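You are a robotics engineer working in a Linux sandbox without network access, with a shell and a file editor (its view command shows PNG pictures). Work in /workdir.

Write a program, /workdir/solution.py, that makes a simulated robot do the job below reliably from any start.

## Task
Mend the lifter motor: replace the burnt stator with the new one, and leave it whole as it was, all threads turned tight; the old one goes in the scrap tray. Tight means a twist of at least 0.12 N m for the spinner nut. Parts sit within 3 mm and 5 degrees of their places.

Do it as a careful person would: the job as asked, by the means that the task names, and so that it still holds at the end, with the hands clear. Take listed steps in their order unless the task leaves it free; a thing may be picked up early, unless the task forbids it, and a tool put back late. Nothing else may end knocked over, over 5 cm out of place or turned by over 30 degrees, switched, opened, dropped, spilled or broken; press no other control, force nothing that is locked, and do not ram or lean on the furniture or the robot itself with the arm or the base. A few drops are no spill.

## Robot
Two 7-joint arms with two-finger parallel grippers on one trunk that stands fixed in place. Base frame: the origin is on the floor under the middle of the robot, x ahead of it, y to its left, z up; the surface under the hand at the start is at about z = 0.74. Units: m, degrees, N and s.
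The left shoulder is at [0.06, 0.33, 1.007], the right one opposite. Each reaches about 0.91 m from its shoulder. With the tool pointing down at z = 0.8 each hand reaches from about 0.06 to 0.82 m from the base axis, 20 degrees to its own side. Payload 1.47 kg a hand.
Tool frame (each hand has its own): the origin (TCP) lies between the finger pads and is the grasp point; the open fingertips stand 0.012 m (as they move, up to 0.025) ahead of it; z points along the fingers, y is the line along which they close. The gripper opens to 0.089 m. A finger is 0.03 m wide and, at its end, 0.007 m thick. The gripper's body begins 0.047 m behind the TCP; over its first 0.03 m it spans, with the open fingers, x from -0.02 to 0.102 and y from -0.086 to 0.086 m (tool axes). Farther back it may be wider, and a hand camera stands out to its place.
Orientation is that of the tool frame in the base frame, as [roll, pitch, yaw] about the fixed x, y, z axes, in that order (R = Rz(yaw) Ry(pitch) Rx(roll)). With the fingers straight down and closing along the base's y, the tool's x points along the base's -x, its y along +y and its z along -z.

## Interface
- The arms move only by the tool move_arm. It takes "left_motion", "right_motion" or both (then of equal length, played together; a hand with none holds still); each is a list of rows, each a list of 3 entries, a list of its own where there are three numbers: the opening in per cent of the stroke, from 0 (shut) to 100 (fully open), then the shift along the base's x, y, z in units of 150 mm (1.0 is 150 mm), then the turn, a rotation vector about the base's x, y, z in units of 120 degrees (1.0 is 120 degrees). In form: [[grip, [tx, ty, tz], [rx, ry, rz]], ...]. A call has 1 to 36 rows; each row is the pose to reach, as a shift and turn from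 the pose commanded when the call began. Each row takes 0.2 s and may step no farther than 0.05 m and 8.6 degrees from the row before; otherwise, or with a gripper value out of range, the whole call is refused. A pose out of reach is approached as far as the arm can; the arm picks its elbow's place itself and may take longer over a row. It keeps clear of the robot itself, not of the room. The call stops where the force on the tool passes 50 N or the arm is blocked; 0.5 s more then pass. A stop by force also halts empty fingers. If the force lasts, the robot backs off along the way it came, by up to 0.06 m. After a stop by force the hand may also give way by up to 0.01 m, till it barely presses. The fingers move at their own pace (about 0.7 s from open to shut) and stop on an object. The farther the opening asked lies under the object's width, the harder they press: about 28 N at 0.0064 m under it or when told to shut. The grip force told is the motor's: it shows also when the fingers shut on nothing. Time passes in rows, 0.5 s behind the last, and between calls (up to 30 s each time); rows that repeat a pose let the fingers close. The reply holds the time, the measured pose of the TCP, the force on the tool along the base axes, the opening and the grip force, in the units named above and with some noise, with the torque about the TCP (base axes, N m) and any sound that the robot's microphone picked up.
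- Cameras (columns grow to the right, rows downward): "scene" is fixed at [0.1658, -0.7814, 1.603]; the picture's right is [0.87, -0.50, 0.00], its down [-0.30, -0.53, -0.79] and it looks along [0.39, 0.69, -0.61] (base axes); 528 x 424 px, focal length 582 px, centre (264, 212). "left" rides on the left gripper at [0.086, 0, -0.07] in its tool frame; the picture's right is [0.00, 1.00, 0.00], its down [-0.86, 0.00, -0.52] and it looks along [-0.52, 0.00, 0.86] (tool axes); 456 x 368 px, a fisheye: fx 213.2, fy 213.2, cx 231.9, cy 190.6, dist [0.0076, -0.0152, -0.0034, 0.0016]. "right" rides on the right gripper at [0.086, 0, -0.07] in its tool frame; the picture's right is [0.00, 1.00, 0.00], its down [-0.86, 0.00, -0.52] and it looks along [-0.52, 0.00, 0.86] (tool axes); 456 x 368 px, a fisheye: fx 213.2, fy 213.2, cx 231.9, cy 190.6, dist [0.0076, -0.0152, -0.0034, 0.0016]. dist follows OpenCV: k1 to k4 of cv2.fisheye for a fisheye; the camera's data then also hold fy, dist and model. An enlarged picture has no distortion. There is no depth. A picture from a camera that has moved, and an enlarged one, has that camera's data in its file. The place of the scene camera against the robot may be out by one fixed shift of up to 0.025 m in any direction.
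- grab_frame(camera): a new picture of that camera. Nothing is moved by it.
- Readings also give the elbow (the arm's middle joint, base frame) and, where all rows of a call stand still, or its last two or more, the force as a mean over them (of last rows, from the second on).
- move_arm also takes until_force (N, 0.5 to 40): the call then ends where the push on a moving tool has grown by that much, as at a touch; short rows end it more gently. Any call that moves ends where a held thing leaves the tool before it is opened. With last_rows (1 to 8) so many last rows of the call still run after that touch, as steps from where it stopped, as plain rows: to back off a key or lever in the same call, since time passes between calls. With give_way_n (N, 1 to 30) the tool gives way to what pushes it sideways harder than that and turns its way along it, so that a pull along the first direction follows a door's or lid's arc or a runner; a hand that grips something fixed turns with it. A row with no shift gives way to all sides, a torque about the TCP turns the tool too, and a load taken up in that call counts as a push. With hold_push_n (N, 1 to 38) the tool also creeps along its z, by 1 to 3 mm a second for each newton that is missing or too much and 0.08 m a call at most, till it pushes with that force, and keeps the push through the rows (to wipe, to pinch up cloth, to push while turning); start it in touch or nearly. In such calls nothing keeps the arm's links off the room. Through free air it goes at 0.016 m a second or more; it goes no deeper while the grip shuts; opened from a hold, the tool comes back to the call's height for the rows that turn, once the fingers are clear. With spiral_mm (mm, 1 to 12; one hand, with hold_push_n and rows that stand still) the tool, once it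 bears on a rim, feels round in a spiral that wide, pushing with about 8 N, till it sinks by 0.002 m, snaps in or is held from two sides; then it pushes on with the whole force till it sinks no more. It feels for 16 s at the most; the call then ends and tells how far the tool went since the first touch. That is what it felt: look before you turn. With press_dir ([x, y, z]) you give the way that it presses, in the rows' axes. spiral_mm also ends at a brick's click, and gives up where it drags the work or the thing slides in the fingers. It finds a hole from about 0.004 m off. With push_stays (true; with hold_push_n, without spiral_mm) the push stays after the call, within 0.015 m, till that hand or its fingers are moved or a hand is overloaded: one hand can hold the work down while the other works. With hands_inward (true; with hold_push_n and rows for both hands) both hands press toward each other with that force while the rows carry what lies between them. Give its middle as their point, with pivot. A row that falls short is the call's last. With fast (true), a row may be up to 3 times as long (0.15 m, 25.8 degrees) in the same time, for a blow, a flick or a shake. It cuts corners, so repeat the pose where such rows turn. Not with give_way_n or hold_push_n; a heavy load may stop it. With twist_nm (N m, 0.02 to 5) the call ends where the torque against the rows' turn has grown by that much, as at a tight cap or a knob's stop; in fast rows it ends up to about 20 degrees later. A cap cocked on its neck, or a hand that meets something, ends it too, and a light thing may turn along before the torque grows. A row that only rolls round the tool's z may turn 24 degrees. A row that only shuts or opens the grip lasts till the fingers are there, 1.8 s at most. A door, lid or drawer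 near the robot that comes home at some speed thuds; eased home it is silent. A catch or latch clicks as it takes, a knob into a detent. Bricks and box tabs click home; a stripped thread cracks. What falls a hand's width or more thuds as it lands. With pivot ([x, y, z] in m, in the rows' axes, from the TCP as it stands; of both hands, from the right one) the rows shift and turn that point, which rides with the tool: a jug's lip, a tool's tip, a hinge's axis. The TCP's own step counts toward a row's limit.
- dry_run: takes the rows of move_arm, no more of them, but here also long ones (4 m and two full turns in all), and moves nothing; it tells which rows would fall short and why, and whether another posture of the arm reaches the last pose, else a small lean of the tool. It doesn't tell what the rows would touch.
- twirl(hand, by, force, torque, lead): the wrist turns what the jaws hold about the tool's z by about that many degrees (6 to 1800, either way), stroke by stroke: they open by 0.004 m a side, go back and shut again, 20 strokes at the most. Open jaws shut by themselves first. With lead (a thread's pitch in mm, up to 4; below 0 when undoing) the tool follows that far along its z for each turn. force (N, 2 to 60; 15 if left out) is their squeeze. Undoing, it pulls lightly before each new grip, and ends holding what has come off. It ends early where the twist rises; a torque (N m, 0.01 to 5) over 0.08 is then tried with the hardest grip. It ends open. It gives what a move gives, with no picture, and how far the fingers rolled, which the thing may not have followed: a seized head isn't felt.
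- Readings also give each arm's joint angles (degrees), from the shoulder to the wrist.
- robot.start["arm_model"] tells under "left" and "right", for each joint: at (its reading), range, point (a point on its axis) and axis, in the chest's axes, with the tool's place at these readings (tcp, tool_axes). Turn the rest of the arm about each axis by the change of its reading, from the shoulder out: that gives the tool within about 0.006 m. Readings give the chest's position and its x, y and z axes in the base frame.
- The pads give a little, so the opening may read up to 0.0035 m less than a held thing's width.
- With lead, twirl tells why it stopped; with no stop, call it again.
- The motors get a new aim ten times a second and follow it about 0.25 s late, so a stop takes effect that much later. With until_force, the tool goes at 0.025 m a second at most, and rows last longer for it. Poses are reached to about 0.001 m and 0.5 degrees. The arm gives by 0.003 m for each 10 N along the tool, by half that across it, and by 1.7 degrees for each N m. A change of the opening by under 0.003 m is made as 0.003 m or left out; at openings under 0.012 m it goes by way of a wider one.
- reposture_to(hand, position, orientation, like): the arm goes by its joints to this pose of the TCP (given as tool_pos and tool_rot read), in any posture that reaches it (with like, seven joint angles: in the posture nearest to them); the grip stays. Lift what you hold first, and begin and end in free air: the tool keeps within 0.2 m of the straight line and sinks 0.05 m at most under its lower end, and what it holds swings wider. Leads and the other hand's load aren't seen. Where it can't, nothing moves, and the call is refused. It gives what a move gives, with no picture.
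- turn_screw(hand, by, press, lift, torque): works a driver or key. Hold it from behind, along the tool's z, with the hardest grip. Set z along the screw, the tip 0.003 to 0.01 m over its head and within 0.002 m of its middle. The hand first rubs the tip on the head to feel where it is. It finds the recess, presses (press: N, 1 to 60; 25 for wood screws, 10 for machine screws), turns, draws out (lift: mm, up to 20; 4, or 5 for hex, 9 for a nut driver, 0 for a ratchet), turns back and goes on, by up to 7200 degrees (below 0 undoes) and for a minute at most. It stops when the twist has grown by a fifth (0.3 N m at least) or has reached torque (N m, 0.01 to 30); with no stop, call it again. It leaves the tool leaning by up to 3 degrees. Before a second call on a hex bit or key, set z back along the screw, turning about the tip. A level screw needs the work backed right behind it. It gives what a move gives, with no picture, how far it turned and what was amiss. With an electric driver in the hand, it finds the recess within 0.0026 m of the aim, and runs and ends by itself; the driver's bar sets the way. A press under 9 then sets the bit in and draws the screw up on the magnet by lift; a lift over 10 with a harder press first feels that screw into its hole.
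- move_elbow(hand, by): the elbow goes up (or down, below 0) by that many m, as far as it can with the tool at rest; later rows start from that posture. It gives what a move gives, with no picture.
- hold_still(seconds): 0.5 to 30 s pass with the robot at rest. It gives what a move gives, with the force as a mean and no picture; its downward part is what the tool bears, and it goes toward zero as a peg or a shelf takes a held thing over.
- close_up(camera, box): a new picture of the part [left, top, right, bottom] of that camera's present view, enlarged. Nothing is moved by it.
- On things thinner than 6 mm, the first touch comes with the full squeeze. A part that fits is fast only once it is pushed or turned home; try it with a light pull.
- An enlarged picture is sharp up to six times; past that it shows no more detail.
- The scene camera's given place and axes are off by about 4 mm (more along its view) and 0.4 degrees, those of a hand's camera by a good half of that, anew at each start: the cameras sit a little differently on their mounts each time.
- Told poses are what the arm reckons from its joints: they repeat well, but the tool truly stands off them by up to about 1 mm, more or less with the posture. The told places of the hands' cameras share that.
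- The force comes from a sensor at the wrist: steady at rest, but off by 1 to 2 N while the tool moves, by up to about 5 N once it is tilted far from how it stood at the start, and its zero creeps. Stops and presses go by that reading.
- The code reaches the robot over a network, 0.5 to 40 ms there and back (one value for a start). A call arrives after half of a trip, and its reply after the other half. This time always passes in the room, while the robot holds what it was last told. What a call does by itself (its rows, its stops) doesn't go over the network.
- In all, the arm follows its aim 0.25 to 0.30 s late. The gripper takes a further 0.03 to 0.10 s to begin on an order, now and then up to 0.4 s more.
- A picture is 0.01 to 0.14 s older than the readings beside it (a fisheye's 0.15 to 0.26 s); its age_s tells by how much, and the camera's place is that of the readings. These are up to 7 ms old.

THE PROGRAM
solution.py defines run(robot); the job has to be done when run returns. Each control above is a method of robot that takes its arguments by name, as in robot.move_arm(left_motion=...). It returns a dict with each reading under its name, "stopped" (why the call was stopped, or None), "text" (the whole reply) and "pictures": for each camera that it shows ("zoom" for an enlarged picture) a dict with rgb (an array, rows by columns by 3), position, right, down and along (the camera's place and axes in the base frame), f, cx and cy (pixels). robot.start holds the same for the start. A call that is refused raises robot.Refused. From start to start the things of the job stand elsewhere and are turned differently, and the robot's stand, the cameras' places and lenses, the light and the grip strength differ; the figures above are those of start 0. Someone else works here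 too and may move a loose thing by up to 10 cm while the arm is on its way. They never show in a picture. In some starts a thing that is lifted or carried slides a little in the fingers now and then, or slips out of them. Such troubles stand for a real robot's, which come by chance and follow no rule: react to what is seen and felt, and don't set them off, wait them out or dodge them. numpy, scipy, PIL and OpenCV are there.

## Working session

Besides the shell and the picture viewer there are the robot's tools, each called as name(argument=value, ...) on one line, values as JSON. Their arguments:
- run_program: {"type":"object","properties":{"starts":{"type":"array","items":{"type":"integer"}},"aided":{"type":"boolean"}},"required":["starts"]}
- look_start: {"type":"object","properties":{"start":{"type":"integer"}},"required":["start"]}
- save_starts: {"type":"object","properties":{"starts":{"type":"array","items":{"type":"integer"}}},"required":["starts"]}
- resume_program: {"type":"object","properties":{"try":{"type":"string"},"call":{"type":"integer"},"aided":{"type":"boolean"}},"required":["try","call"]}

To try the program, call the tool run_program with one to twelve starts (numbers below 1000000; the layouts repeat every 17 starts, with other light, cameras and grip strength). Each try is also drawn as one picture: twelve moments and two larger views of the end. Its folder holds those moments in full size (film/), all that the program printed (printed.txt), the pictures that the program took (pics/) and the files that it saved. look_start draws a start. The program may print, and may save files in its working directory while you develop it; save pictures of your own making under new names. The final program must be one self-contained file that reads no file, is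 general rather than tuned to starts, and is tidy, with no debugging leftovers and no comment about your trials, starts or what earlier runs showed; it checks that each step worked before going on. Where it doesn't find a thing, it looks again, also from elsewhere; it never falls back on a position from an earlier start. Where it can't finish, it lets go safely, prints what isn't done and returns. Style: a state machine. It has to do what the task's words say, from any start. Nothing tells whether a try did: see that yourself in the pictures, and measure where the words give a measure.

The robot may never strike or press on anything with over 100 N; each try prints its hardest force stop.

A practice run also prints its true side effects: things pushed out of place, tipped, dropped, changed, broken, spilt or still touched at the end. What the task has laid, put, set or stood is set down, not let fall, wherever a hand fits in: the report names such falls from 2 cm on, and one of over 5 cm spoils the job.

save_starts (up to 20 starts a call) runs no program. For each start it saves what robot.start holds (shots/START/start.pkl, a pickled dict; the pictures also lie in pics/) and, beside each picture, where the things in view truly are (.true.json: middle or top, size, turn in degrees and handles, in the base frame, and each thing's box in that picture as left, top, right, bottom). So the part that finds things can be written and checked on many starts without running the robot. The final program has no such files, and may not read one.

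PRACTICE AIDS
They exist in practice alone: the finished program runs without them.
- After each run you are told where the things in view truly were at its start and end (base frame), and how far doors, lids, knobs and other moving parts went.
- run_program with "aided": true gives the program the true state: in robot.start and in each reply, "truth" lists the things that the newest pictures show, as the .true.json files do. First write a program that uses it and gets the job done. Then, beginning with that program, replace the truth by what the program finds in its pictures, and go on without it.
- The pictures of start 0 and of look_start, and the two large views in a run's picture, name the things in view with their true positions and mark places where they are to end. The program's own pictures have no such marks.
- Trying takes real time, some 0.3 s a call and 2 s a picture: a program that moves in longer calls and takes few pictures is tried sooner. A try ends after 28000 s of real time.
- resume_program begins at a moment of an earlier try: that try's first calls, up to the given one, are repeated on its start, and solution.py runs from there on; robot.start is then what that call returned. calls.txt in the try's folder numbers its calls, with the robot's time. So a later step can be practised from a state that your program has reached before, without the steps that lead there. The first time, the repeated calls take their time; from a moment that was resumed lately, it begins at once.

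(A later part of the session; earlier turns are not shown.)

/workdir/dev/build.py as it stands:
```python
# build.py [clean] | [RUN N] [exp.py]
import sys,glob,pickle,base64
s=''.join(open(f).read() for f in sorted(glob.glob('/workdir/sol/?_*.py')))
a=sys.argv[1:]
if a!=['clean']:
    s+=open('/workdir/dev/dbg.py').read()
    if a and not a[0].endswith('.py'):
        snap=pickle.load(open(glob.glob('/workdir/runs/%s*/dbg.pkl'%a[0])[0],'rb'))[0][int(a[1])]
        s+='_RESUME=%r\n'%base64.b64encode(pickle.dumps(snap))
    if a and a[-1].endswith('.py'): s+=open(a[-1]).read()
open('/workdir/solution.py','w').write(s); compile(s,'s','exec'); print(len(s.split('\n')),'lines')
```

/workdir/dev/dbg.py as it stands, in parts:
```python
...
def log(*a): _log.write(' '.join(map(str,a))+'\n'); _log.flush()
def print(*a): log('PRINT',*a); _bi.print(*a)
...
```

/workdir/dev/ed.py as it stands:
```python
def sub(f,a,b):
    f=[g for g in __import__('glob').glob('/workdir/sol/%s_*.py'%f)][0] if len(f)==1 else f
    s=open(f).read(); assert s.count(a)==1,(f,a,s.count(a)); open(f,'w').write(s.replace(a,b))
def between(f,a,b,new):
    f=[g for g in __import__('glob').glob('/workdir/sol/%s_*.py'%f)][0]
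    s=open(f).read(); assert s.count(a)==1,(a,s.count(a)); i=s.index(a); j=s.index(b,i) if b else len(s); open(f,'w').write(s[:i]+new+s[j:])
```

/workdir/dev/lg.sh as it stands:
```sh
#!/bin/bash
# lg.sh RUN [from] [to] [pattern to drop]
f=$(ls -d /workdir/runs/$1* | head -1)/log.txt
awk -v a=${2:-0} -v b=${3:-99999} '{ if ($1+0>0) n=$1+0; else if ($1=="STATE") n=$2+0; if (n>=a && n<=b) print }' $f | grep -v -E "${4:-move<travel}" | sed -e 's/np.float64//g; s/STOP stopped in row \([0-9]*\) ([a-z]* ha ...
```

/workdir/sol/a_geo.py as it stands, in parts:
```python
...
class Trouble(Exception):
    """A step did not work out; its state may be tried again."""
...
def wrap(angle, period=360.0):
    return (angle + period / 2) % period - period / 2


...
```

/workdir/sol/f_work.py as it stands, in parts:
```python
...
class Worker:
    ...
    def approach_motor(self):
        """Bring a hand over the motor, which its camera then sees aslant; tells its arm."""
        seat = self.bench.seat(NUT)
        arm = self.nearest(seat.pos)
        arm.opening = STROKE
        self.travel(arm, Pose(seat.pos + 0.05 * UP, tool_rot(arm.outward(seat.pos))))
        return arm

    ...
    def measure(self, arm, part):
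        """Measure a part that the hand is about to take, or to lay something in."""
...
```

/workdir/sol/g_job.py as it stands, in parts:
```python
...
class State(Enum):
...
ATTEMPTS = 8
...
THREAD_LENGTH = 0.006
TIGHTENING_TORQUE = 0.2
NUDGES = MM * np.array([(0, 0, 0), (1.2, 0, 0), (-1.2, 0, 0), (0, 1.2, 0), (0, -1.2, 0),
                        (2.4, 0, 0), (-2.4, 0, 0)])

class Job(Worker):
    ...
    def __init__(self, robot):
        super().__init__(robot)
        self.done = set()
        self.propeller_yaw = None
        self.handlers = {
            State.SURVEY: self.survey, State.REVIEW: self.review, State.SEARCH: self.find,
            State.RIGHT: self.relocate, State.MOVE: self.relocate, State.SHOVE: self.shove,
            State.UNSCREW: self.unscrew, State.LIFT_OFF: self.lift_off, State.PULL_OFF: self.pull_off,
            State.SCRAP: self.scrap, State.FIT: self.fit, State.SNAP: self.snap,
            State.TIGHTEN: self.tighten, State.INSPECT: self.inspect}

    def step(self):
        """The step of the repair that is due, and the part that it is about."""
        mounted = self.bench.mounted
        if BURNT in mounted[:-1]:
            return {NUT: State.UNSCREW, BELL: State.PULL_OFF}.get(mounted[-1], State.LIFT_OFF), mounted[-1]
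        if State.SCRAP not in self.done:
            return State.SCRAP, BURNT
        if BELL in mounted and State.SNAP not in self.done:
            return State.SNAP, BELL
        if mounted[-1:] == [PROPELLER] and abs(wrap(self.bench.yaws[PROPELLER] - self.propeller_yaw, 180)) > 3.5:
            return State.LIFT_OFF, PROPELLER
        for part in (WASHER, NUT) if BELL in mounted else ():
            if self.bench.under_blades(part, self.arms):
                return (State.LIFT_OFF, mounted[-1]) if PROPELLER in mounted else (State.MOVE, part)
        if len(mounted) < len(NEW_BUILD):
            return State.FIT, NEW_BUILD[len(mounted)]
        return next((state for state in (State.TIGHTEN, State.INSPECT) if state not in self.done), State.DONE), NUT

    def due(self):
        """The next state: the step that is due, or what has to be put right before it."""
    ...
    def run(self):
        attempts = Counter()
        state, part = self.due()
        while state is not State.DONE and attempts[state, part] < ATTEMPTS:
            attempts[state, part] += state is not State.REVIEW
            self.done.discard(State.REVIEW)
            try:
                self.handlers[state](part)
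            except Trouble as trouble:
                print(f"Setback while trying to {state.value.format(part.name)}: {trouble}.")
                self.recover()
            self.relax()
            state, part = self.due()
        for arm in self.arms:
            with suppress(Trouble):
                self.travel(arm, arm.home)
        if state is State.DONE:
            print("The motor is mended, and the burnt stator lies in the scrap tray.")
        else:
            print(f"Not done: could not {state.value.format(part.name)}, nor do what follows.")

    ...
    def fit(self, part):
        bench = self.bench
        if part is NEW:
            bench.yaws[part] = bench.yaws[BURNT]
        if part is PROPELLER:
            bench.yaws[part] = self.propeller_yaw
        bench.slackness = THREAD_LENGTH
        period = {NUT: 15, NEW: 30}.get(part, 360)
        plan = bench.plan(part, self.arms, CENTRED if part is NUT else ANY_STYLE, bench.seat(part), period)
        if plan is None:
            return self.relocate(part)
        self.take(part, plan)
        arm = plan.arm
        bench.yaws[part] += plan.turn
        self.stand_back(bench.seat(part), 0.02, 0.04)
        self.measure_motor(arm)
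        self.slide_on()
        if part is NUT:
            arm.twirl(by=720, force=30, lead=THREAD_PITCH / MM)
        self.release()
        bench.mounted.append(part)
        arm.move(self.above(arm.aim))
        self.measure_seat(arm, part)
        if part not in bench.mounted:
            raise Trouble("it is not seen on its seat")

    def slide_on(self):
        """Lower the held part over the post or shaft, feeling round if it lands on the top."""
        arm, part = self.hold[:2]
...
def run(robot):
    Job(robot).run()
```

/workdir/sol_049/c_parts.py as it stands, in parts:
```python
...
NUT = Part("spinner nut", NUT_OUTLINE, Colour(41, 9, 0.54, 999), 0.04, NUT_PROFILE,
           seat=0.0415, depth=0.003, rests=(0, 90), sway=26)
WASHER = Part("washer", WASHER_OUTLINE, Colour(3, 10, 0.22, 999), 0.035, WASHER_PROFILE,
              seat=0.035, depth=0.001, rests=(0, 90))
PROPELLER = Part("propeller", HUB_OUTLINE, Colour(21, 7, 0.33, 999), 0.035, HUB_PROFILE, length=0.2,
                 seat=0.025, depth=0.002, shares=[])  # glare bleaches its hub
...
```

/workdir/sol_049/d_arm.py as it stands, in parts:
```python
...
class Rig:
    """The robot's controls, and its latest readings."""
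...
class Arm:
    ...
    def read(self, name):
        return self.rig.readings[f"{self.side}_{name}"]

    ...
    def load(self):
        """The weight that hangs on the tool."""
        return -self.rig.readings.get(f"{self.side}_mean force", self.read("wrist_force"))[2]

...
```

```bash
cd /workdir && cat > /tmp/e.py <<'E'
exec(open('dev/ed.py').read())
sub('g','''        self.done = set()
        self.propeller_yaw = None
''','''        self.done = set()
        self.attempts = Counter()
        self.propeller_yaw = None
''')
sub('g','''        if mounted[-1:] == [PROPELLER] and abs(wrap(self.bench.yaws[PROPELLER] - self.propeller_yaw, 180)) > 3.5:
            return State.LIFT_OFF, PROPELLER
''','''        if PROPELLER in mounted and NUT not in mounted and self.attempts[State.FIT, PROPELLER] < ATTEMPTS / 2:
            if abs(wrap(self.bench.yaws[PROPELLER] - self.propeller_yaw, 180)) > YAW_TOLERANCE:
                return State.LIFT_OFF, mounted[-1]
''')
sub('g','''TIGHTENING_TORQUE = 0.2
''','''TIGHTENING_TORQUE = 0.2
YAW_TOLERANCE = 3.5
''')
sub('g','''        attempts = Counter()
        state, part = self.due()
        while state is not State.DONE and attempts[state, part] < ATTEMPTS:
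            attempts[state, part] += state is not State.REVIEW
''','''        state, part = self.due()
        while state is not State.DONE and self.attempts[state, part] < ATTEMPTS:
            self.attempts[state, part] += state is not State.REVIEW
''')
sub('g','''            raise Trouble("it is not seen on its seat")
''','''            raise Trouble("it is not seen on its seat")
        if part in (PROPELLER, WASHER):  # either can leave the blades turned
            self.measure(self.approach_motor(), PROPELLER)
''')
E
python /tmp/e.py
cat > dev/x_pyaw.py <<'E'
def _EXPERIMENT(j):
    c=Rig.call; last=[None]
    def cc(self,control,**kw):
        r=c(self,control,**kw); o=_T.get('lifter propeller'); b=_T.get('motor bell')
        if o and (o['yaw'],b and b['yaw'])!=last[0]: last[0]=(o['yaw'],b and b['yaw']); log('PYAW',_N[0],control,last[0],o['centre'])
        return r
    Rig.call=cc
    bl=j.blades
    def b2(arm,hub):
        p=bl(arm,hub); log('PYAW measured %.1f (ref %.1f)'%(p.yaw-j.bench.motor.yaw,j.propeller_yaw)); return p
    j.blades=b2
    global YAW_TOLERANCE
    f=j.fit; once=[0]
    def f2(part):
        f(part)
        if part is WASHER and not once[0]: once[0]=1; j.bench.yaws[PROPELLER]+=6
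    j.handlers[State.FIT]=lambda part:(log('STATE',_N[0],'FIT',part.name),f2(part))
    j.run()
E
python dev/build.py 051_start506 193 dev/x_pyaw.py
```

```text
1980 lines
```

resume_program(try="051_start506", call=193, aided=true)

```text
start 506: the program ran to its end; ended at 976 s after 205 calls; force stops 0; side effects: none; picture: runs/053_start506/film.png
truly, at the start (base frame, m): new stator middle [0.682, -0.141, 0.755], turned 50.0 degrees; lifter propeller middle [0.69, 0.08, 0.808], turned -90.0 degrees; propeller washer middle [0.69, 0.08, 0.816], turned -90.0 degrees; motor bell middle [0.69, 0.08, 0.804], turned -90.0 degrees; spinner nut middle [0.69, 0.08, 0.832], turned -90.0 degrees; scrap tray top [0.769, -0.013, 0.758], turned 41.0 degrees; motor boom middle [0.69, 0.146, 0.774], turned -90.0 degrees; orange crew t-shirt middle [0.449, -0.5, 0.77], its own corners (two of the hem, then the upper outer ends) [[0.371, -0.479, 0.742], [0.437, -0.529, 0.745], [0.436, -0.586, 0.741], [0.393, -0.411, 0.741]], the middle of its top edge [0.547, -0.525, 0.749], 18% lying open; motor repair board middle [0.69, 0.08, 0.755], turned -90.0 degrees
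truly, at the end (base frame, m): new stator middle [0.691, 0.08, 0.785], turned -179.0 degrees; lifter propeller middle [0.691, 0.08, 0.808], turned -90.0 degrees; propeller washer middle [0.691, 0.08, 0.816], turned -83.0 degrees; motor bell middle [0.69, 0.08, 0.804], turned -90.0 degrees; spinner nut middle [0.69, 0.08, 0.832], turned -98.0 degrees; burnt stator middle [0.771, -0.013, 0.765], turned -109.0 degrees; scrap tray top [0.769, -0.013, 0.758], turned 41.0 degrees; orange crew t-shirt middle [0.449, -0.5, 0.77], its own corners (two of the hem, then the upper outer ends) [[0.371, -0.479, 0.742], [0.437, -0.529, 0.745], [0.436, -0.586, 0.741], [0.393, -0.411, 0.741]], the middle of its top edge [0.547, -0.525, 0.749], 18% lying open; motor boom middle [0.69, 0.146, 0.774], turned -90.0 degrees; motor repair board middle [0.69, 0.08, 0.755], turned -90.0 degrees; video plug middle [0.503, 0.708, 0.746], turned 90.0 degrees
The motor is mended, and the burnt stator lies in the scrap tray.
```

```bash
cd /workdir && grep -E "^PYAW|^STATE|PRINT" runs/053_start506/log.txt | cut -c1-100
```

```text
PYAW 194 close_up (-89.0, -90.0) [0.65, 0.029, 0.759]
STATE 194 FIT propeller
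PYAW measured 89.7 (ref 88.5)
PYAW measured 89.8 (ref 88.5)
PYAW 205 move_arm (-90.0, -90.0) [0.651, 0.102, 0.849]
PYAW measured 88.4 (ref 88.5)
PYAW measured 88.2 (ref 88.5)
STATE 220 FIT washer
PYAW measured 88.1 (ref 88.5)
STATE 243 LIFT_OFF washer t 569.1
STATE 258 LIFT_OFF propeller t 599.5
PYAW measured 88.3 (ref 88.5)
PYAW 267 move_arm (-89.0, -90.0) [0.641, 0.04, 0.848]
STATE 274 FIT propeller
PYAW measured 90.0 (ref 88.5)
PYAW measured 90.1 (ref 88.5)
PYAW 285 move_arm (-90.0, -90.0) [0.652, 0.1, 0.848]
PYAW measured 88.6 (ref 88.5)
PYAW measured 88.4 (ref 88.5)
STATE 300 FIT washer
PYAW measured 88.4 (ref 88.5)
STATE 333 RIGHT spinner nut t 717.6
STATE 353 FIT spinner nut
STATE 374 TIGHTEN spinner nut t 838.2
STATE 391 INSPECT spinner nut t 963.3
PRINT The motor is mended, and the burnt stator lies in the scrap tray.
```

```bash
cd /workdir && grep -h -o -E "heard: [a-z, ]*" runs/051_start5*/log.txt runs/049_start4*/log.txt | sort | uniq -c; grep -h "torque asked" runs/051_start50[01]/log.txt | cut -c100-520; python dev/build.py
```

```text
     24 heard: pop
     24 heard: snap
[0.3, -0.33, -0.53] g 0.0301 {'by': 1080, 'force': 30, 'lead': 1.0, 'torque': 0.2} STOP the twist at the wrist rose to the torque asked for ['fingers rolled: 312.0', 'strokes: 4']
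0.16, -0.17, 0.15] g 0.0299 {'by': 1080, 'force': 30, 'lead': 1.0, 'torque': 0.2} STOP the twist at the wrist rose to the torque asked for ['fingers rolled: 320.0', 'strokes: 4']
1961 lines
```

run_program(starts=[600,601,602,603,604,605,606,607,608,609,610,611])

```text
start 600: the program ran to its end; ended at 838 s after 288 calls; force stops 0; side effects: none; picture: runs/054_start600/film.png
truly, at the start (base frame, m): new stator middle [0.776, 0.071, 0.761], turned 101.0 degrees; lifter propeller middle [0.69, 0.08, 0.808], turned -90.0 degrees; propeller washer middle [0.69, 0.08, 0.816], turned -90.0 degrees; motor bell middle [0.69, 0.08, 0.804], turned -90.0 degrees; spinner nut middle [0.69, 0.08, 0.832], turned -90.0 degrees; scrap tray top [0.727, -0.155, 0.753], turned -16.0 degrees; motor boom middle [0.69, 0.146, 0.774], turned -90.0 degrees; motor repair board middle [0.69, 0.08, 0.755], turned -90.0 degrees
truly, at the end (base frame, m): new stator middle [0.69, 0.081, 0.785], turned 92.0 degrees; lifter propeller middle [0.69, 0.081, 0.808], turned -90.0 degrees; propeller washer middle [0.69, 0.081, 0.816], turned -84.0 degrees; motor bell middle [0.69, 0.08, 0.804], turned -90.0 degrees; spinner nut middle [0.69, 0.08, 0.832], turned -85.0 degrees; burnt stator middle [0.728, -0.158, 0.76], turned -45.0 degrees; scrap tray top [0.727, -0.157, 0.753], turned -15.0 degrees; orange crew t-shirt middle [0.449, -0.5, 0.77], its own corners (two of the hem, then the upper outer ends) [[0.371, -0.479, 0.742], [0.437, -0.529, 0.745], [0.436, -0.586, 0.741], [0.393, -0.411, 0.741]], the middle of its top edge [0.547, -0.525, 0.749], 18% lying open; motor boom middle [0.69, 0.146, 0.774], turned -90.0 degrees; scrap tray middle [0.727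, -0.159, 0.761], turned -15.0 degrees; motor repair board middle [0.69, 0.08, 0.755], turned -90.0 degrees; video plug middle [0.503, 0.708, 0.746], turned 90.0 degrees
The motor is mended, and the burnt stator lies in the scrap tray.

start 601: the program ran to its end; ended at 759 s after 284 calls; force stops 0; side effects: none; picture: runs/054_start601/film.png
truly, at the start (base frame, m): new stator middle [0.723, 0.141, 0.761], turned 149.0 degrees; lifter propeller middle [0.64, 0.13, 0.808], turned -90.0 degrees; propeller washer middle [0.64, 0.13, 0.816], turned -90.0 degrees; motor bell middle [0.64, 0.13, 0.804], turned -90.0 degrees; spinner nut middle [0.64, 0.13, 0.832], turned -90.0 degrees; scrap tray top [0.67, -0.109, 0.753], turned 133.0 degrees; scrap tray middle [0.67, -0.111, 0.761], turned 133.0 degrees; orange crew t-shirt middle [0.398, -0.45, 0.77], its own corners (two of the hem, then the upper outer ends) [[0.321, -0.429, 0.742], [0.387, -0.479, 0.745], [0.386, -0.536, 0.741], [0.343, -0.361, 0.741]], the middle of its top edge [0.497, -0.475, 0.749], 18% lying open; motor repair board middle [0.64, 0.13, 0.755], turned -90.0 degrees; motor boom middle [0.64, 0.195, 0.774], turned -90.0 degrees
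truly, at the end (base frame, m): new stator middle [0.641, 0.13, 0.785], turned 120.0 degrees; lifter propeller middle [0.64, 0.13, 0.808], turned -90.0 degrees; propeller washer middle [0.641, 0.13, 0.816], turned -87.0 degrees; motor bell middle [0.64, 0.13, 0.804], turned -89.0 degrees; spinner nut middle [0.64, 0.13, 0.832], turned -64.0 degrees; burnt stator middle [0.671, -0.112, 0.76], turned -78.0 degrees; scrap tray top [0.67, -0.111, 0.753], turned 132.0 degrees; orange crew t-shirt middle [0.398, -0.45, 0.77], its own corners (two of the hem, then the upper outer ends) [[0.321, -0.429, 0.742], [0.387, -0.479, 0.745], [0.386, -0.536, 0.741], [0.343, -0.361, 0.741]], the middle of its top edge [0.497, -0.475, 0.749], 18% lying open; motor boom middle [0.64, 0.195, 0.774], turned -90.0 degrees; motor repair board middle [0.64, 0.13, 0.755], turned -90.0 degrees; scrap tray middle [0.67, -0.112, 0.761], turned 132.0 degrees
The motor is mended, and the burnt stator lies in the scrap tray.

start 602: the program ran to its end; ended at 852 s after 289 calls; force stops 0; side effects: none; picture: runs/054_start602/film.png
truly, at the start (base frame, m): new stator middle [0.745, -0.095, 0.761], turned -43.0 degrees; lifter propeller middle [0.69, 0.08, 0.808], turned -90.0 degrees; propeller washer middle [0.69, 0.08, 0.816], turned -90.0 degrees; motor bell middle [0.69, 0.08, 0.804], turned -90.0 degrees; spinner nut middle [0.69, 0.08, 0.832], turned -90.0 degrees; scrap tray top [0.784, 0.05, 0.758], turned 30.0 degrees; motor boom middle [0.69, 0.146, 0.774], turned -90.0 degrees; orange crew t-shirt middle [0.449, -0.5, 0.77], its own corners (two of the hem, then the upper outer ends) [[0.371, -0.479, 0.742], [0.437, -0.529, 0.745], [0.436, -0.586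, 0.741], [0.393, -0.411, 0.741]], the middle of its top edge [0.547, -0.525, 0.749], 18% lying open; motor repair board middle [0.69, 0.08, 0.755], turned -90.0 degrees
truly, at the end (base frame, m): new stator middle [0.69, 0.08, 0.785], turned -30.0 degrees; lifter propeller middle [0.69, 0.08, 0.808], turned -90.0 degrees; propeller washer middle [0.69, 0.08, 0.816], turned -81.0 degrees; motor bell middle [0.69, 0.08, 0.804], turned -90.0 degrees; spinner nut middle [0.69, 0.08, 0.832], turned 37.0 degrees; burnt stator middle [0.785, 0.05, 0.765], turned -120.0 degrees; scrap tray top [0.784, 0.05, 0.758], turned 30.0 degrees; orange crew t-shirt middle [0.449, -0.5, 0.77], its own corners (two of the hem, then the upper outer ends) [[0.371, -0.479, 0.742], [0.437, -0.529, 0.745], [0.436, -0.586, 0.741], [0.393, -0.411, 0.741]], the middle of its top edge [0.547, -0.525, 0.749], 18% lying open; motor boom middle [0.69, 0.146, 0.774], turned -90.0 degrees; motor repair board middle [0.69, 0.08, 0.755], turned -90.0 degrees; video plug middle [0.503, 0.708, 0.746], turned 90.0 degrees
The motor is mended, and the burnt stator lies in the scrap tray.

start 603: the program ran to its end; ended at 769 s after 300 calls; force stops 0; side effects: none; picture: runs/054_start603/film.png
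truly, at the start (base frame, m): new stator middle [0.605, 0.034, 0.761], turned -66.0 degrees; lifter propeller middle [0.64, 0.18, 0.808], turned -90.0 degrees; propeller washer middle [0.64, 0.18, 0.816], turned -90.0 degrees; motor bell middle [0.64, 0.18, 0.804], turned -90.0 degrees; spinner nut middle [0.64, 0.18, 0.832], turned -90.0 degrees; scrap tray top [0.713, 0.096, 0.758], turned 170.0 degrees; motor boom middle [0.64, 0.245, 0.774], turned -90.0 degrees; motor repair board middle [0.64, 0.18, 0.755], turned -90.0 degrees; orange crew t-shirt middle [0.398, -0.4, 0.77], its own corners (two of the hem, then the upper outer ends) [[0.321, -0.379, 0.742], [0.387, -0.429, 0.745], [0.386, -0.486, 0.741], [0.343, -0.311, 0.741]], the middle of its top edge [0.497, -0.425, 0.749], 18% lying open
truly, at the end (base frame, m): new stator middle [0.64, 0.179, 0.785], turned -60.0 degrees; lifter propeller middle [0.64, 0.18, 0.808], turned -90.0 degrees; propeller washer middle [0.64, 0.18, 0.816], turned -83.0 degrees; motor bell middle [0.64, 0.18, 0.804], turned -90.0 degrees; spinner nut middle [0.64, 0.18, 0.832], turned -70.0 degrees; burnt stator middle [0.714, 0.096, 0.765], turned -175.0 degrees; scrap tray top [0.713, 0.096, 0.758], turned 170.0 degrees; orange crew t-shirt middle [0.398, -0.4, 0.77], its own corners (two of the hem, then the upper outer ends) [[0.321, -0.379, 0.742], [0.387, -0.429, 0.745], [0.386, -0.486, 0.741], [0.343, -0.311, 0.741]], the middle of its top edge [0.497, -0.425, 0.749], 18% lying open; motor boom middle [0.64, 0.245, 0.774], turned -90.0 degrees; motor repair board middle [0.64, 0.18, 0.755], turned -90.0 degrees; scrap tray middle [0.713, 0.096, 0.766], turned 170.0 degrees
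The motor is mended, and the burnt stator lies in the scrap tray.

start 604: the program ran to its end; ended at 820 s after 318 calls; force stops 0; side effects: none; picture: runs/054_start604/film.png
truly, at the start (base frame, m): new stator middle [0.689, -0.152, 0.747], turned 95.0 degrees; lifter propeller middle [0.64, 0.08, 0.808], turned -90.0 degrees; propeller washer middle [0.64, 0.08, 0.816], turned -90.0 degrees; motor bell middle [0.64, 0.08, 0.804], turned -90.0 degrees; spinner nut middle [0.64, 0.08, 0.832], turned -90.0 degrees; scrap tray top [0.728, 0.124, 0.758], turned 179.0 degrees; motor boom middle [0.64, 0.146, 0.774], turned -90.0 degrees; motor repair board middle [0.64, 0.08, 0.755], turned -90.0 degrees; scrap tray middle [0.728, 0.124, 0.766], turned 179.0 degrees; orange crew t-shirt middle [0.399, -0.5, 0.77], its own corners (two of the hem, then the upper outer ends) [[0.321, -0.479, 0.742], [0.387, -0.529, 0.745], [0.386, -0.586, 0.741], [0.343, -0.411, 0.741]], the middle of its top edge [0.497, -0.525, 0.749], 18% lying open
truly, at the end (base frame, m): new stator middle [0.64, 0.08, 0.785], turned 89.0 degrees; lifter propeller middle [0.64, 0.08, 0.808], turned -88.0 degrees; propeller washer middle [0.64, 0.08, 0.816], turned -97.0 degrees; motor bell middle [0.64, 0.08, 0.804], turned -90.0 degrees; spinner nut middle [0.64, 0.08, 0.832], turned -130.0 degrees; burnt stator middle [0.729, 0.123, 0.765], turned -166.0 degrees; scrap tray top [0.728, 0.124, 0.758], turned 179.0 degrees; orange crew t-shirt middle [0.399, -0.5, 0.77], its own corners (two of the hem, then the upper outer ends) [[0.321, -0.479, 0.742], [0.387, -0.529, 0.745], [0.386, -0.586, 0.741], [0.343, -0.411, 0.741]], the middle of its top edge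 [0.497, -0.525, 0.749], 18% lying open; motor boom middle [0.64, 0.145, 0.774], turned -90.0 degrees; motor repair board middle [0.64, 0.08, 0.755], turned -90.0 degrees; scrap tray middle [0.728, 0.124, 0.766], turned 179.0 degrees; video plug middle [0.453, 0.708, 0.746], turned 90.0 degrees
Setback while trying to fit the new stator: the right arm fell short of its goal.
The motor is mended, and the burnt stator lies in the scrap tray.

start 605: the program ran to its end; ended at 846 s after 296 calls; force stops 0; side effects: none; picture: runs/054_start605/film.png
truly, at the start (base frame, m): new stator middle [0.664, -0.051, 0.761], turned 103.0 degrees; lifter propeller middle [0.69, 0.08, 0.808], turned -90.0 degrees; propeller washer middle [0.69, 0.08, 0.816], turned -90.0 degrees; motor bell middle [0.69, 0.08, 0.804], turned -90.0 degrees; spinner nut middle [0.69, 0.08, 0.832], turned -90.0 degrees; scrap tray top [0.781, 0.115, 0.758], turned -143.0 degrees; motor boom middle [0.69, 0.146, 0.774], turned -90.0 degrees; motor repair board middle [0.69, 0.08, 0.755], turned -90.0 degrees
truly, at the end (base frame, m): new stator middle [0.69, 0.08, 0.785], turned 121.0 degrees; lifter propeller middle [0.69, 0.08, 0.808], turned -90.0 degrees; propeller washer middle [0.69, 0.08, 0.816], turned -82.0 degrees; motor bell middle [0.69, 0.08, 0.804], turned -90.0 degrees; spinner nut middle [0.69, 0.08, 0.832], turned -17.0 degrees; burnt stator middle [0.783, 0.114, 0.765], turned -112.0 degrees; scrap tray top [0.782, 0.115, 0.758], turned -143.0 degrees; orange crew t-shirt middle [0.448, -0.5, 0.77], its own corners (two of the hem, then the upper outer ends) [[0.371, -0.479, 0.742], [0.437, -0.529, 0.745], [0.436, -0.586, 0.741], [0.393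, -0.411, 0.741]], the middle of its top edge [0.547, -0.525, 0.749], 18% lying open; motor boom middle [0.69, 0.146, 0.774], turned -90.0 degrees; motor repair board middle [0.69, 0.08, 0.755], turned -90.0 degrees; video plug middle [0.504, 0.708, 0.746], turned 90.0 degrees
The motor is mended, and the burnt stator lies in the scrap tray.

start 606: the program ran to its end; ended at 833 s after 298 calls; force stops 0; side effects: none; picture: runs/054_start606/film.png
truly, at the start (base frame, m): new stator middle [0.715, 0.163, 0.761], turned -23.0 degrees; lifter propeller middle [0.64, 0.18, 0.808], turned -90.0 degrees; propeller washer middle [0.64, 0.18, 0.816], turned -90.0 degrees; motor bell middle [0.64, 0.18, 0.804], turned -90.0 degrees; spinner nut middle [0.64, 0.18, 0.832], turned -90.0 degrees; scrap tray top [0.677, -0.037, 0.756], turned 179.0 degrees; motor boom middle [0.64, 0.245, 0.774], turned -90.0 degrees; scrap tray middle [0.677, -0.04, 0.763], turned 179.0 degrees; motor repair board middle [0.64, 0.18, 0.755], turned -90.0 degrees
truly, at the end (base frame, m): new stator middle [0.64, 0.18, 0.785], turned -29.0 degrees; lifter propeller middle [0.641, 0.18, 0.808], turned -90.0 degrees; motor bell middle [0.64, 0.18, 0.804], turned -89.0 degrees; spinner nut middle [0.64, 0.18, 0.832], turned -60.0 degrees; burnt stator middle [0.677, -0.057, 0.757], turned 136.0 degrees; scrap tray top [0.677, -0.04, 0.755], turned 180.0 degrees; orange crew t-shirt middle [0.398, -0.4, 0.77], its own corners (two of the hem, then the upper outer ends) [[0.321, -0.379, 0.742], [0.387, -0.429, 0.745], [0.386, -0.486, 0.741], [0.343, -0.311, 0.741]], the middle of its top edge [0.497, -0.425, 0.749], 18% lying open; motor boom middle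 [0.64, 0.245, 0.774], turned -90.0 degrees; motor repair board middle [0.64, 0.18, 0.755], turned -90.0 degrees; scrap tray middle [0.677, -0.043, 0.762], turned 180.0 degrees
The motor is mended, and the burnt stator lies in the scrap tray.

start 607: the program ran to its end; ended at 780 s after 289 calls; force stops 0; side effects: none; picture: runs/054_start607/film.png
truly, at the start (base frame, m): new stator middle [0.737, 0.085, 0.761], turned 35.0 degrees; lifter propeller middle [0.64, 0.13, 0.808], turned -90.0 degrees; propeller washer middle [0.64, 0.13, 0.816], turned -90.0 degrees; motor bell middle [0.64, 0.13, 0.804], turned -90.0 degrees; spinner nut middle [0.64, 0.13, 0.832], turned -90.0 degrees; scrap tray top [0.644, -0.097, 0.754], turned -176.0 degrees; scrap tray middle [0.644, -0.099, 0.761], turned -176.0 degrees; motor boom middle [0.64, 0.196, 0.774], turned -90.0 degrees; motor repair board middle [0.64, 0.13, 0.755], turned -90.0 degrees
truly, at the end (base frame, m): new stator middle [0.64, 0.131, 0.785], turned 61.0 degrees; lifter propeller middle [0.641, 0.131, 0.808], turned -90.0 degrees; propeller washer middle [0.641, 0.13, 0.816], turned -82.0 degrees; motor bell middle [0.64, 0.13, 0.804], turned 150.0 degrees; spinner nut middle [0.64, 0.13, 0.832], turned -62.0 degrees; burnt stator middle [0.644, -0.103, 0.759], turned 137.0 degrees; scrap tray top [0.644, -0.1, 0.753], turned -178.0 degrees; orange crew t-shirt middle [0.399, -0.45, 0.77], its own corners (two of the hem, then the upper outer ends) [[0.321, -0.429, 0.742], [0.387, -0.479, 0.745], [0.386, -0.536, 0.741], [0.343, -0.361, 0.741]], the middle of its top edge [0.497, -0.475, 0.749], 18% lying open; motor boom middle [0.64, 0.196, 0.774], turned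 -90.0 degrees; motor repair board middle [0.64, 0.13, 0.755], turned -90.0 degrees; scrap tray middle [0.644, -0.102, 0.761], turned -178.0 degrees
The motor is mended, and the burnt stator lies in the scrap tray.

start 608: the program ran to its end; ended at 854 s after 289 calls; force stops 0; side effects: none; picture: runs/054_start608/film.png
truly, at the start (base frame, m): new stator middle [0.682, -0.141, 0.755], turned 50.0 degrees; lifter propeller middle [0.69, 0.08, 0.808], turned -90.0 degrees; propeller washer middle [0.69, 0.08, 0.816], turned -90.0 degrees; motor bell middle [0.69, 0.08, 0.804], turned -90.0 degrees; spinner nut middle [0.69, 0.08, 0.832], turned -90.0 degrees; scrap tray top [0.769, -0.013, 0.758], turned 41.0 degrees; motor boom middle [0.69, 0.146, 0.774], turned -90.0 degrees; orange crew t-shirt middle [0.449, -0.5, 0.77], its own corners (two of the hem, then the upper outer ends) [[0.371, -0.479, 0.742], [0.437, -0.529, 0.745], [0.436, -0.586, 0.741], [0.393, -0.411, 0.741]], the middle of its top edge [0.547, -0.525, 0.749], 18% lying open
truly, at the end (base frame, m): new stator middle [0.69, 0.08, 0.785], turned 180.0 degrees; lifter propeller middle [0.69, 0.08, 0.808], turned -90.0 degrees; propeller washer middle [0.69, 0.08, 0.816], turned -83.0 degrees; motor bell middle [0.69, 0.08, 0.804], turned -90.0 degrees; spinner nut middle [0.69, 0.08, 0.832], turned 44.0 degrees; burnt stator middle [0.77, -0.013, 0.765], turned -109.0 degrees; scrap tray top [0.769, -0.013, 0.758], turned 41.0 degrees; orange crew t-shirt middle [0.449, -0.5, 0.77], its own corners (two of the hem, then the upper outer ends) [[0.371, -0.479, 0.742], [0.437, -0.529, 0.745], [0.436, -0.586, 0.741], [0.393, -0.411, 0.741]], the middle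 of its top edge [0.547, -0.525, 0.749], 18% lying open; motor boom middle [0.69, 0.146, 0.774], turned -90.0 degrees; video plug middle [0.503, 0.708, 0.746], turned 90.0 degrees; motor repair board middle [0.69, 0.08, 0.755], turned -90.0 degrees
The motor is mended, and the burnt stator lies in the scrap tray.

start 609: the program ran to its end; ended at 751 s after 280 calls; force stops 0; side effects: none; picture: runs/054_start609/film.png
truly, at the start (base frame, m): new stator middle [0.777, 0.205, 0.761], turned -26.0 degrees; lifter propeller middle [0.69, 0.18, 0.808], turned -90.0 degrees; propeller washer middle [0.69, 0.18, 0.816], turned -90.0 degrees; motor bell middle [0.69, 0.18, 0.804], turned -90.0 degrees; spinner nut middle [0.69, 0.18, 0.832], turned -90.0 degrees; scrap tray top [0.703, 0.013, 0.758], turned 84.0 degrees; video plug middle [0.503, 0.808, 0.746], turned 90.0 degrees; scrap tray middle [0.703, 0.013, 0.766], turned 84.0 degrees
truly, at the end (base frame, m): new stator middle [0.69, 0.18, 0.785], turned -30.0 degrees; lifter propeller middle [0.69, 0.18, 0.808], turned -91.0 degrees; propeller washer middle [0.691, 0.18, 0.816], turned -82.0 degrees; motor bell middle [0.69, 0.18, 0.804], turned -90.0 degrees; spinner nut middle [0.69, 0.18, 0.832], turned -131.0 degrees; burnt stator middle [0.704, 0.013, 0.765], turned -81.0 degrees; scrap tray top [0.703, 0.013, 0.758], turned 84.0 degrees; orange crew t-shirt middle [0.448, -0.4, 0.77], its own corners (two of the hem, then the upper outer ends) [[0.371, -0.379, 0.742], [0.437, -0.429, 0.745], [0.436, -0.486, 0.741], [0.393, -0.311, 0.741]], the middle of its top edge [0.547, -0.425, 0.749], 18% lying open; motor boom middle [0.69, 0.246, 0.774], turned -90.0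 degrees; motor repair board middle [0.69, 0.18, 0.755], turned -90.0 degrees
The motor is mended, and the burnt stator lies in the scrap tray.

start 610: the program ran to its end; ended at 846 s after 287 calls; force stops 0; side effects: none; picture: runs/054_start610/film.png
truly, at the start (base frame, m): new stator middle [0.596, -0.008, 0.761], turned -161.0 degrees; lifter propeller middle [0.64, 0.08, 0.808], turned -90.0 degrees; propeller washer middle [0.64, 0.08, 0.816], turned -90.0 degrees; motor bell middle [0.64, 0.08, 0.804], turned -90.0 degrees; spinner nut middle [0.64, 0.08, 0.832], turned -90.0 degrees; burnt stator middle [0.64, 0.08, 0.785], turned -90.0 degrees; scrap tray top [0.598, -0.117, 0.758], turned 8.0 degrees; scrap tray middle [0.598, -0.117, 0.766], turned 8.0 degrees; motor boom middle [0.64, 0.146, 0.774], turned -90.0 degrees; motor repair board middle [0.64, 0.08, 0.755], turned -90.0 degrees; orange crew t-shirt middle [0.399, -0.5, 0.77], its own corners (two of the hem, then the upper outer ends) [[0.321, -0.479, 0.742], [0.387, -0.529, 0.745], [0.386, -0.586, 0.741], [0.343, -0.411, 0.741]], the middle of its top edge [0.497, -0.525, 0.749], 18% lying open
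truly, at the end (base frame, m): new stator middle [0.64, 0.079, 0.785], turned -150.0 degrees; lifter propeller middle [0.64, 0.079, 0.808], turned -93.0 degrees; propeller washer middle [0.64, 0.079, 0.816], turned -103.0 degrees; motor bell middle [0.64, 0.08, 0.804], turned -90.0 degrees; spinner nut middle [0.64, 0.08, 0.832], turned -71.0 degrees; burnt stator middle [0.599, -0.117, 0.765], turned -142.0 degrees; scrap tray top [0.598, -0.117, 0.758], turned 8.0 degrees; orange crew t-shirt middle [0.399, -0.5, 0.77], its own corners (two of the hem, then the upper outer ends) [[0.321, -0.479, 0.742], [0.387, -0.529, 0.745], [0.386, -0.586, 0.741], [0.343, -0.411, 0.741]], the middle of its top edge [0.497, -0.525, 0.749], 18% lying open; motor boom middle [0.64, 0.145, 0.774], turned -90.0 degrees; scrap tray middle [0.598, -0.117, 0.766], turned 8.0 degrees; motor repair board middle [0.64, 0.08, 0.755], turned -90.0 degrees; video plug middle [0.453, 0.708, 0.746], turned 90.0 degrees
The motor is mended, and the burnt stator lies in the scrap tray.

start 611: the program ran to its end; ended at 856 s after 306 calls; force stops 0; side effects: none; picture: runs/054_start611/film.png
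truly, at the start (base frame, m): new stator middle [0.641, 0.005, 0.761], turned -170.0 degrees; lifter propeller middle [0.64, 0.13, 0.808], turned -90.0 degrees; propeller washer middle [0.64, 0.13, 0.816], turned -90.0 degrees; motor bell middle [0.64, 0.13, 0.804], turned -90.0 degrees; spinner nut middle [0.64, 0.13, 0.832], turned -90.0 degrees; scrap tray top [0.734, -0.065, 0.758], turned -19.0 degrees; motor boom middle [0.64, 0.196, 0.774], turned -90.0 degrees; motor repair board middle [0.64, 0.13, 0.755], turned -90.0 degrees; orange crew t-shirt middle [0.399, -0.45, 0.77], its own corners (two of the hem, then the upper outer ends) [[0.321, -0.429, 0.742], [0.387, -0.479, 0.745], [0.386, -0.536, 0.741], [0.343, -0.361, 0.741]], the middle of its top edge [0.497, -0.475, 0.749], 18% lying open; scrap tray middle [0.734, -0.065, 0.766], turned -19.0 degrees
truly, at the end (base frame, m): new stator middle [0.64, 0.131, 0.785], turned -174.0 degrees; lifter propeller middle [0.64, 0.13, 0.808], turned -89.0 degrees; propeller washer middle [0.64, 0.131, 0.816], turned -89.0 degrees; motor bell middle [0.64, 0.131, 0.804], turned 151.0 degrees; spinner nut middle [0.64, 0.131, 0.832], turned -92.0 degrees; burnt stator middle [0.734, -0.064, 0.765], turned -49.0 degrees; scrap tray top [0.734, -0.065, 0.758], turned -19.0 degrees; orange crew t-shirt middle [0.399, -0.45, 0.77], its own corners (two of the hem, then the upper outer ends) [[0.321, -0.429, 0.742], [0.387, -0.479, 0.745], [0.386, -0.536, 0.741], [0.343, -0.361, 0.741]], the middle of its top edge [0.497, -0.475, 0.749], 18% lying open; motor boom middle [0.64, 0.196, 0.774], turned -90.0 degrees; motor repair board middle [0.64, 0.13, 0.755], turned -90.0 degrees
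Setback while trying to fit the bell: the left arm stopped in row 5 (left hand): the held thing left the tool; the commanded pose is now the measured one.
The motor is mended, and the burnt stator lies in the scrap tray.
```

```bash
cd /workdir && n=$(grep -E "^STATE.*FIT new" runs/054_start611/log.txt | head -1 | awk '{print $2}'); W=170 dev/lg.sh 054_start611 $n $((n+42)) 'move<|FIT (sight|measure_hold)' ; echo; n=$(grep -E "^STATE.*FIT new" runs/054_start604/log.txt | head -1 | awk '{print $2}'); W=150 dev/lg.sh 054_start604 $n $((n+22)) 'FIT (sight|measure_hold)'
```

```text
STATE 146 FIT new stator t 466.9
 PLAN new stator (4.0, 'left', 'head', -19, 'lean', 0, 'off', 0, 'turn', 150.0)
 148 FIT <genexpr> new stator 0.86 [0.6415 0.0045 0.7538] tilt 0.4 yaw 160.5 moved [-0.2 0. -0.1] 
 149 feel<lower<reach L 11 [0.6415, 0.0043, 0.812] [180.0, -0.3, -19.8] J7 14.6 E1.16 F [-0.02, 0.03, 0.07] g 0.0449 {'uf': 6} 
 150 FIT <genexpr> new stator 0.90 [0.6415 0.0046 0.7544] tilt 0.4 yaw 160.2 moved [-0.2 0.3 -0.1] 
 152 feel<reach<take L 15 [0.6412, 0.0048, 0.782] [180.0, -0.3, -20.3] J7 14.3 E1.15 F [-0.47, -0.07, 0.2] g 0.0449 {'uf': 4} 
 153 grip<grasp<take L 4 [0.6412, 0.0047, 0.7822] [180.0, -0.3, -20.3] J7 14.3 E1.15 F [-0.56, -0.08, 0.43] g 0.0348 
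 156 FIT measure_motor post 1.00 [0.641 0.1301 0.7782] tilt 0.3 yaw 0.3 moved [ 0.3 -1.6 -0.7] 
 HOLD new stator True 0.79*/0.81 0.79*/0.81 shift [ 0.4 -0. 0. ] turn 0.0 
 160 feel<slide_on<fit L 30 [0.641, 0.1298, 0.806] [-179.7, -0.2, -28.8] J7 -3.9 E1.20 F [-0.1, 0.1, 0.6] g 0.0345 {'uf': 7} TOUCH21
 161 grip<release<fit L 4 [0.641, 0.1298, 0.806] [-179.7, -0.2, -28.8] J7 -3.9 E1.20 F [-0.18, 0.09, 0.33] g 0.0449 
 163 SEAT new stator True mounted 0.88 rise -0.4 yaw 150.9 true None
 state 163 REVIEW bell t 494.0
 PLAN bell (0.1, 'right', 'head', 30, 'lean', 0, 'off', 0, 'turn', 0.0)
STATE 165 FIT bell t 496.2
 PLAN bell (18.9, 'left', 'head', -30, 'lean', 0, 'off', 0, 'turn', 0.0)
 167 FIT <genexpr> bell 0.87 [ 0.561 -0.0303 0.7539] tilt 0.4 yaw -14.7 moved [-0.7 -1.6 -1. ] 
 169 feel<lower<reach L 11 [0.561, -0.0306, 0.8127] [180.0, -0.4, -29.7] J7 15.3 E1.20 F [-0.15, 0.12, 0.07] g 0.052 {'uf': 6} 
 170 FIT <genexpr> bell 0.88 [ 0.561 -0.0303 0.7543] tilt 0.3 yaw -14.7 moved [-0.1 -0. 0.2] 
 171 feel<reach<take L 15 [0.5605, -0.0301, 0.7824] [180.0, -0.4, -29.7] J7 15.9 E1.19 F [-0.48, 0.11, 0.23] g 0.052 {'uf': 4} 
 172 grip<grasp<take L 4 [0.5607, -0.0299, 0.7826] [180.0, -0.5, -29.7] J7 15.9 E1.19 F [-0.38, 0.19, 0.25] g 0.0412 
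PRINT Setback while trying to fit the bell: the left arm stopped in row 5 (left hand): the held thing left the tool; the commanded pose is now the measured one.
 174 grip<recover<_run_code L 4 [0.5609, -0.0307, 0.843] [180.0, -0.5, -29.7] J7 14.6 E1.21 F [-0.21, 0.36, 0.03] g 0.022 
 state 174 REVIEW bell t 512.4
 178 SEAT bell False not 0.13 rise -0.9 yaw 0.3 true None
 183 FIT <genexpr> bell 0.91 [ 0.5586 -0.0332 0.7535] tilt 0.4 yaw 98.6 moved [-1.6 0.9 -0.7] 
 183 FIT <genexpr> bell 0.72 [ 0.5602 -0.0337 0.7541] tilt 7.2 yaw 98.2 moved [ 0.1 -3.5 -6.5] 
 183 FIT <genexpr> bell 0.28 [ 0.5679 -0.0387 0.7675] tilt 34.9 yaw 94.1 moved [ 7.8 -12. 1. ] 
 183 FIT <genexpr> bell 0.26 [ 0.557 -0.033 0.7755] tilt 93.9 yaw 87.6 moved [ -3.2 -11.4 -0.9] 
 183 FIT <genexpr> bell 0.39 [ 0.5526 -0.0365 0.7747] tilt 132.6 yaw 88.3 moved [ -7.6 -13. -6.4] 
 FOUND bell [ 0.5585 -0.0332 0.7541] tilt 0 0.93*/0.93*/0.93/0.91 was None 
 PLAN bell (0.1, 'left', 'head', -37, 'lean', 0, 'off', 0, 'turn', 0.0)
STATE 183 FIT bell t 524.7
 PLAN bell (24.1, 'left', 'head', 23, 'lean', 0, 'off', 0, 'turn', 0.0)
 186 FIT <genexpr> bell 0.87 [ 0.5578 -0.0345 0.7537] tilt 0.3 yaw 97.9 moved [-0.7 -1.3 -0.3] 
 188 feel<lower<reach L 11 [0.5581, -0.0342, 0.8129] [179.8, -0.4, 22.5] J7 70.2 E1.20 F [-0.67, 0.02, 0.01] g 0.0516 {'uf': 6} 

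STATE 139 FIT new stator t 392.6
 PLAN new stator (34.5, 'right', 'head', 95, 'lean', 0, 'off', 12, 'turn', -30.0)
 140 move<travel<travel L 9 [0.4792, 0.3598, 1.0001] [-179.9, -15.3, -0.2] J7 6.3 E1.29 F [-0.63, 0.31, -0.67] g 0.0888 
 141 move<travel<reach R 17 [0.6907, -0.1628, 0.844] [179.8, 0.1, 95.2] J7 -61.7 E1.16 F [0.27, -0.02, -0.06] g 0.0448 
 142 FIT <genexpr> new stator 0.87 [ 0.6893 -0.152 0.7391] tilt 0.3 yaw 35.5 moved [-0.6 -1. 0.6] 
 143 move<reach<take R 4 [0.6906, -0.1628, 0.8441] [179.8, 0.1, 95.2] J7 -61.7 E1.16 F [0.02, 0.02, 0.1] g 0.0448 
 144 feel<lower<reach R 15 [0.6906, -0.1642, 0.7968] [179.9, 0.2, 95.2] J7 -60.3 E1.14 F [0.03, -0.14, 0.23] g 0.0448 {'uf': 6} 
 145 FIT <genexpr> new stator 0.91 [ 0.6893 -0.1515 0.7398] tilt 0.5 yaw 35.5 moved [-0.1 0.4 0.3] 
 146 feel<reach<take R 15 [0.6907, -0.1637, 0.7673] [179.9, 0.2, 95.7] J7 -58.9 E1.12 F [0.2, -0.15, 0.28] g 0.0448 {'uf': 4} 
 147 grip<grasp<take R 4 [0.6908, -0.1637, 0.7673] [179.9, 0.2, 95.7] J7 -58.9 E1.12 F [0.26, -0.15, 0.35] g 0.0347 
 148 move<lift<take R 5 [0.6903, -0.1639, 0.8438] [179.8, 0.2, 95.7] J7 -60.7 E1.15 F [-0.2, -0.15, -0.2] g 0.0347 
 149 move<travel<stand_back R 12 [0.6366, 0.0133, 0.8438] [179.5, 0.1, 34.7] J7 23.8 E1.05 F [0.1, -0.3, -0.4] g 0.0347 
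 150 move<travel<stand_back R 4 [0.6364, 0.0138, 0.8436] [180.0, 0.0, 34.2] J7 24.2 E1.05 F [0.0, -0.3, -0.2] g 0.0347 
PRINT Setback while trying to fit the new stator: the right arm fell short of its goal.
 151 move<recover<_run_code R 4 [0.6366, 0.0138, 0.8443] [180.0, 0.0, 34.2] J7 24.1 E1.05 F [0.03, -0.3, -0.19] g 0.0347 
 152 move<relax<relax R 7 [0.6362, 0.0126, 0.8539] [-180.0, -0.5, 33.7] J7 24.8 E1.06 F [-0.3, -0.5, -0.1] g 0.0347 
 153 move<relax<relax R 7 [0.6362, 0.0121, 0.8614] [-180.0, -0.4, 33.7] J7 24.6 E1.06 F [0.1, 0.0, -0.2] g 0.0347 
 154 relax<relax<recover R 0 [0.4796, -0.3601, 0.9997] [-179.6, -15.0, 0.0] J7 22.6 E1.26 F [0.1, 0.0, -0.4] g 0.0347 {'position': [0.4800319999999999
 155 move<travel<set_down R 14 [0.5886, 0.0297, 0.8443] [179.7, 0.0, 0.0] J7 17.9 E1.18 F [0.36, 0.34, -0.34] g 0.0347 
 156 feel<lower<set_down R 14 [0.5888, 0.0294, 0.8032] [179.7, 0.0, 0.0] J7 17.0 E1.16 F [0.27, -0.27, -0.18] g 0.0347 {'uf': 6} 
 HOLD new stator True 0.78*/0.76 0.78*/0.80 shift [ 0. -0. -0.] turn 0.0 
 158 feel<set_down<park R 25 [0.5883, 0.0293, 0.7818] [179.7, 0.0, 0.0] J7 16.6 E1.15 F [0.0, -0.2, 0.5] g 0.0347 {'uf': 3} STOP stopped in row 16 (ri
 159 grip<release<set_down R 4 [0.5883, 0.0293, 0.7818] [179.7, 0.0, 0.0] J7 16.6 E1.15 F [-0.11, -0.23, 0.34] g 0.0448 
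 160 move<set_down<park R 5 [0.5887, 0.0288, 0.8441] [179.7, 0.0, 0.0] J7 18.5 E1.18 F [-0.11, -0.35, 0.36] g 0.0448 
 state 160 REVIEW new stator t 435.4
 161 move<travel<travel R 14 [0.4804, -0.3597, 0.9999] [179.6, -15.1, 0.2] J7 23.7 E1.26 F [-0.31, -0.69, 0.51] g 0.0448 
```

```bash
cd /workdir && python - <<'E'
import pickle,glob,re
import numpy as np
S=pickle.load(open('runs/054_start611/dbg.pkl','rb'))[0]
for k in sorted(S):
    if 140<k<235: s=S[k]; print(k,s['mounted'],{n:round(v,1) for n,v in s['yaws'].items() if 'stator' in n or n=='bell'})
E
W=170 dev/lg.sh 054_start611 189 212 'move<|FIT (sight|measure_hold|<gen)'
```

```text
143 [] {'burnt stator': np.float64(0.9), 'bell': np.float64(0.3), 'new stator': 0.0}
146 [] {'burnt stator': np.float64(0.9), 'bell': np.float64(0.3), 'new stator': 0.0}
163 ['new stator'] {'burnt stator': np.float64(0.9), 'bell': np.float64(0.3), 'new stator': np.float64(150.9)}
165 ['new stator'] {'burnt stator': np.float64(0.9), 'bell': np.float64(0.3), 'new stator': np.float64(150.9)}
174 ['new stator'] {'burnt stator': np.float64(0.9), 'bell': np.float64(0.3), 'new stator': np.float64(150.9)}
183 ['new stator'] {'burnt stator': np.float64(0.9), 'bell': np.float64(0.3), 'new stator': np.float64(150.9)}
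201 ['new stator', 'bell'] {'burnt stator': np.float64(0.9), 'bell': np.float64(0.5), 'new stator': np.float64(157.0)}
203 ['new stator', 'bell'] {'burnt stator': np.float64(0.9), 'bell': np.float64(0.5), 'new stator': np.float64(157.0)}
209 ['new stator', 'bell'] {'burnt stator': np.float64(0.9), 'bell': np.float64(0.4), 'new stator': np.float64(157.0)}
212 ['new stator', 'bell'] {'burnt stator': np.float64(0.9), 'bell': np.float64(0.4), 'new stator': np.float64(157.0)}
 190 feel<reach<take L 15 [0.5579, -0.0347, 0.783] [179.8, -0.4, 23.0] J7 71.3 E1.19 F [-0.4, 0.24, 0.2] g 0.0516 {'uf': 4} 
 191 grip<grasp<take L 4 [0.5579, -0.0347, 0.783] [179.8, -0.4, 23.0] J7 71.3 E1.19 F [-0.41, 0.3, 0.53] g 0.0416 
 194 FIT measure_motor new stator 0.89 [0.6414 0.13 0.778 ] tilt 0.6 yaw 151.2 moved [ 0.4 -0.1 -0.1] 
 HOLD bell True 0.27*/0.27 0.27/0.50* shift [-0.3 -0.2 -2.6] turn 0.3 
 198 feel<slide_on<fit L 28 [0.6412, 0.1299, 0.8083] [179.9, -0.5, -74.3] J7 -38.1 E1.19 F [-0.7, 0.3, 1.3] g 0.0416 {'uf': 7} TOUCH19
 199 grip<release<fit L 4 [0.6412, 0.13, 0.8083] [179.9, -0.5, -74.3] J7 -38.1 E1.19 F [-0.42, 0.39, 0.46] g 0.0524 
 201 SEAT bell True mounted 0.87 rise 1.4 yaw 0.5 true None
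 state 201 REVIEW bell t 558.8
STATE 203 SNAP bell t 562.3
 205 FIT measure_motor bell 0.86 [0.6415 0.1302 0.7822] tilt 0.3 yaw 0.6 moved [0.1 0.2 1.2] 
 207 feel<snap<_run_code L 22 [0.6413, 0.1301, 0.8258] [180.0, -0.6, -19.2] J7 19.0 E1.19 F [-0.1, 0.2, 0.9] g 0.0227 {'uf': 4} TOUCH16
 208 press<snap<_run_code L 8 [0.6431, 0.1281, 0.8236] [-179.7, -0.5, -19.3] J7 19.1 E1.19 F [-8.62, 4.32, 22.01] g 0.022 {'hold_push_n': 26} ['heard: snap']
 209 press<snap<_run_code L 8 [0.6418, 0.129, 0.8249] [-179.9, -0.4, -19.3] J7 18.8 E1.19 F [-1.57, 0.73, 9.35] g 0.0231 {'hold_push_n': 1} STOP stopped in row 6 (left ha
 PLAN washer (0.5, 'left', 'head', -15, 'lean', 0, 'off', 0, 'turn', 0.0)
 PLAN spinner nut (0.2, 'left', 'head', -30, 'lean', 0, 'off', 0, 'turn', 0.0)
 state 209 REVIEW propeller t 573.9
 PLAN washer (0.5, 'left', 'head', -15, 'lean', 0, 'off', 0, 'turn', 0.0)
 PLAN spinner nut (0.2, 'left', 'head', -30, 'lean', 0, 'off', 0, 'turn', 0.0)
 PLAN propeller (7.6, 'left', 'head', -90, 'lean', 0, 'off', 0, 'turn', 0.0)
STATE 212 FIT propeller t 578.5
 PLAN propeller (18.4, 'left', 'head', -90, 'lean', 0, 'off', 0, 'turn', 0.0)
```

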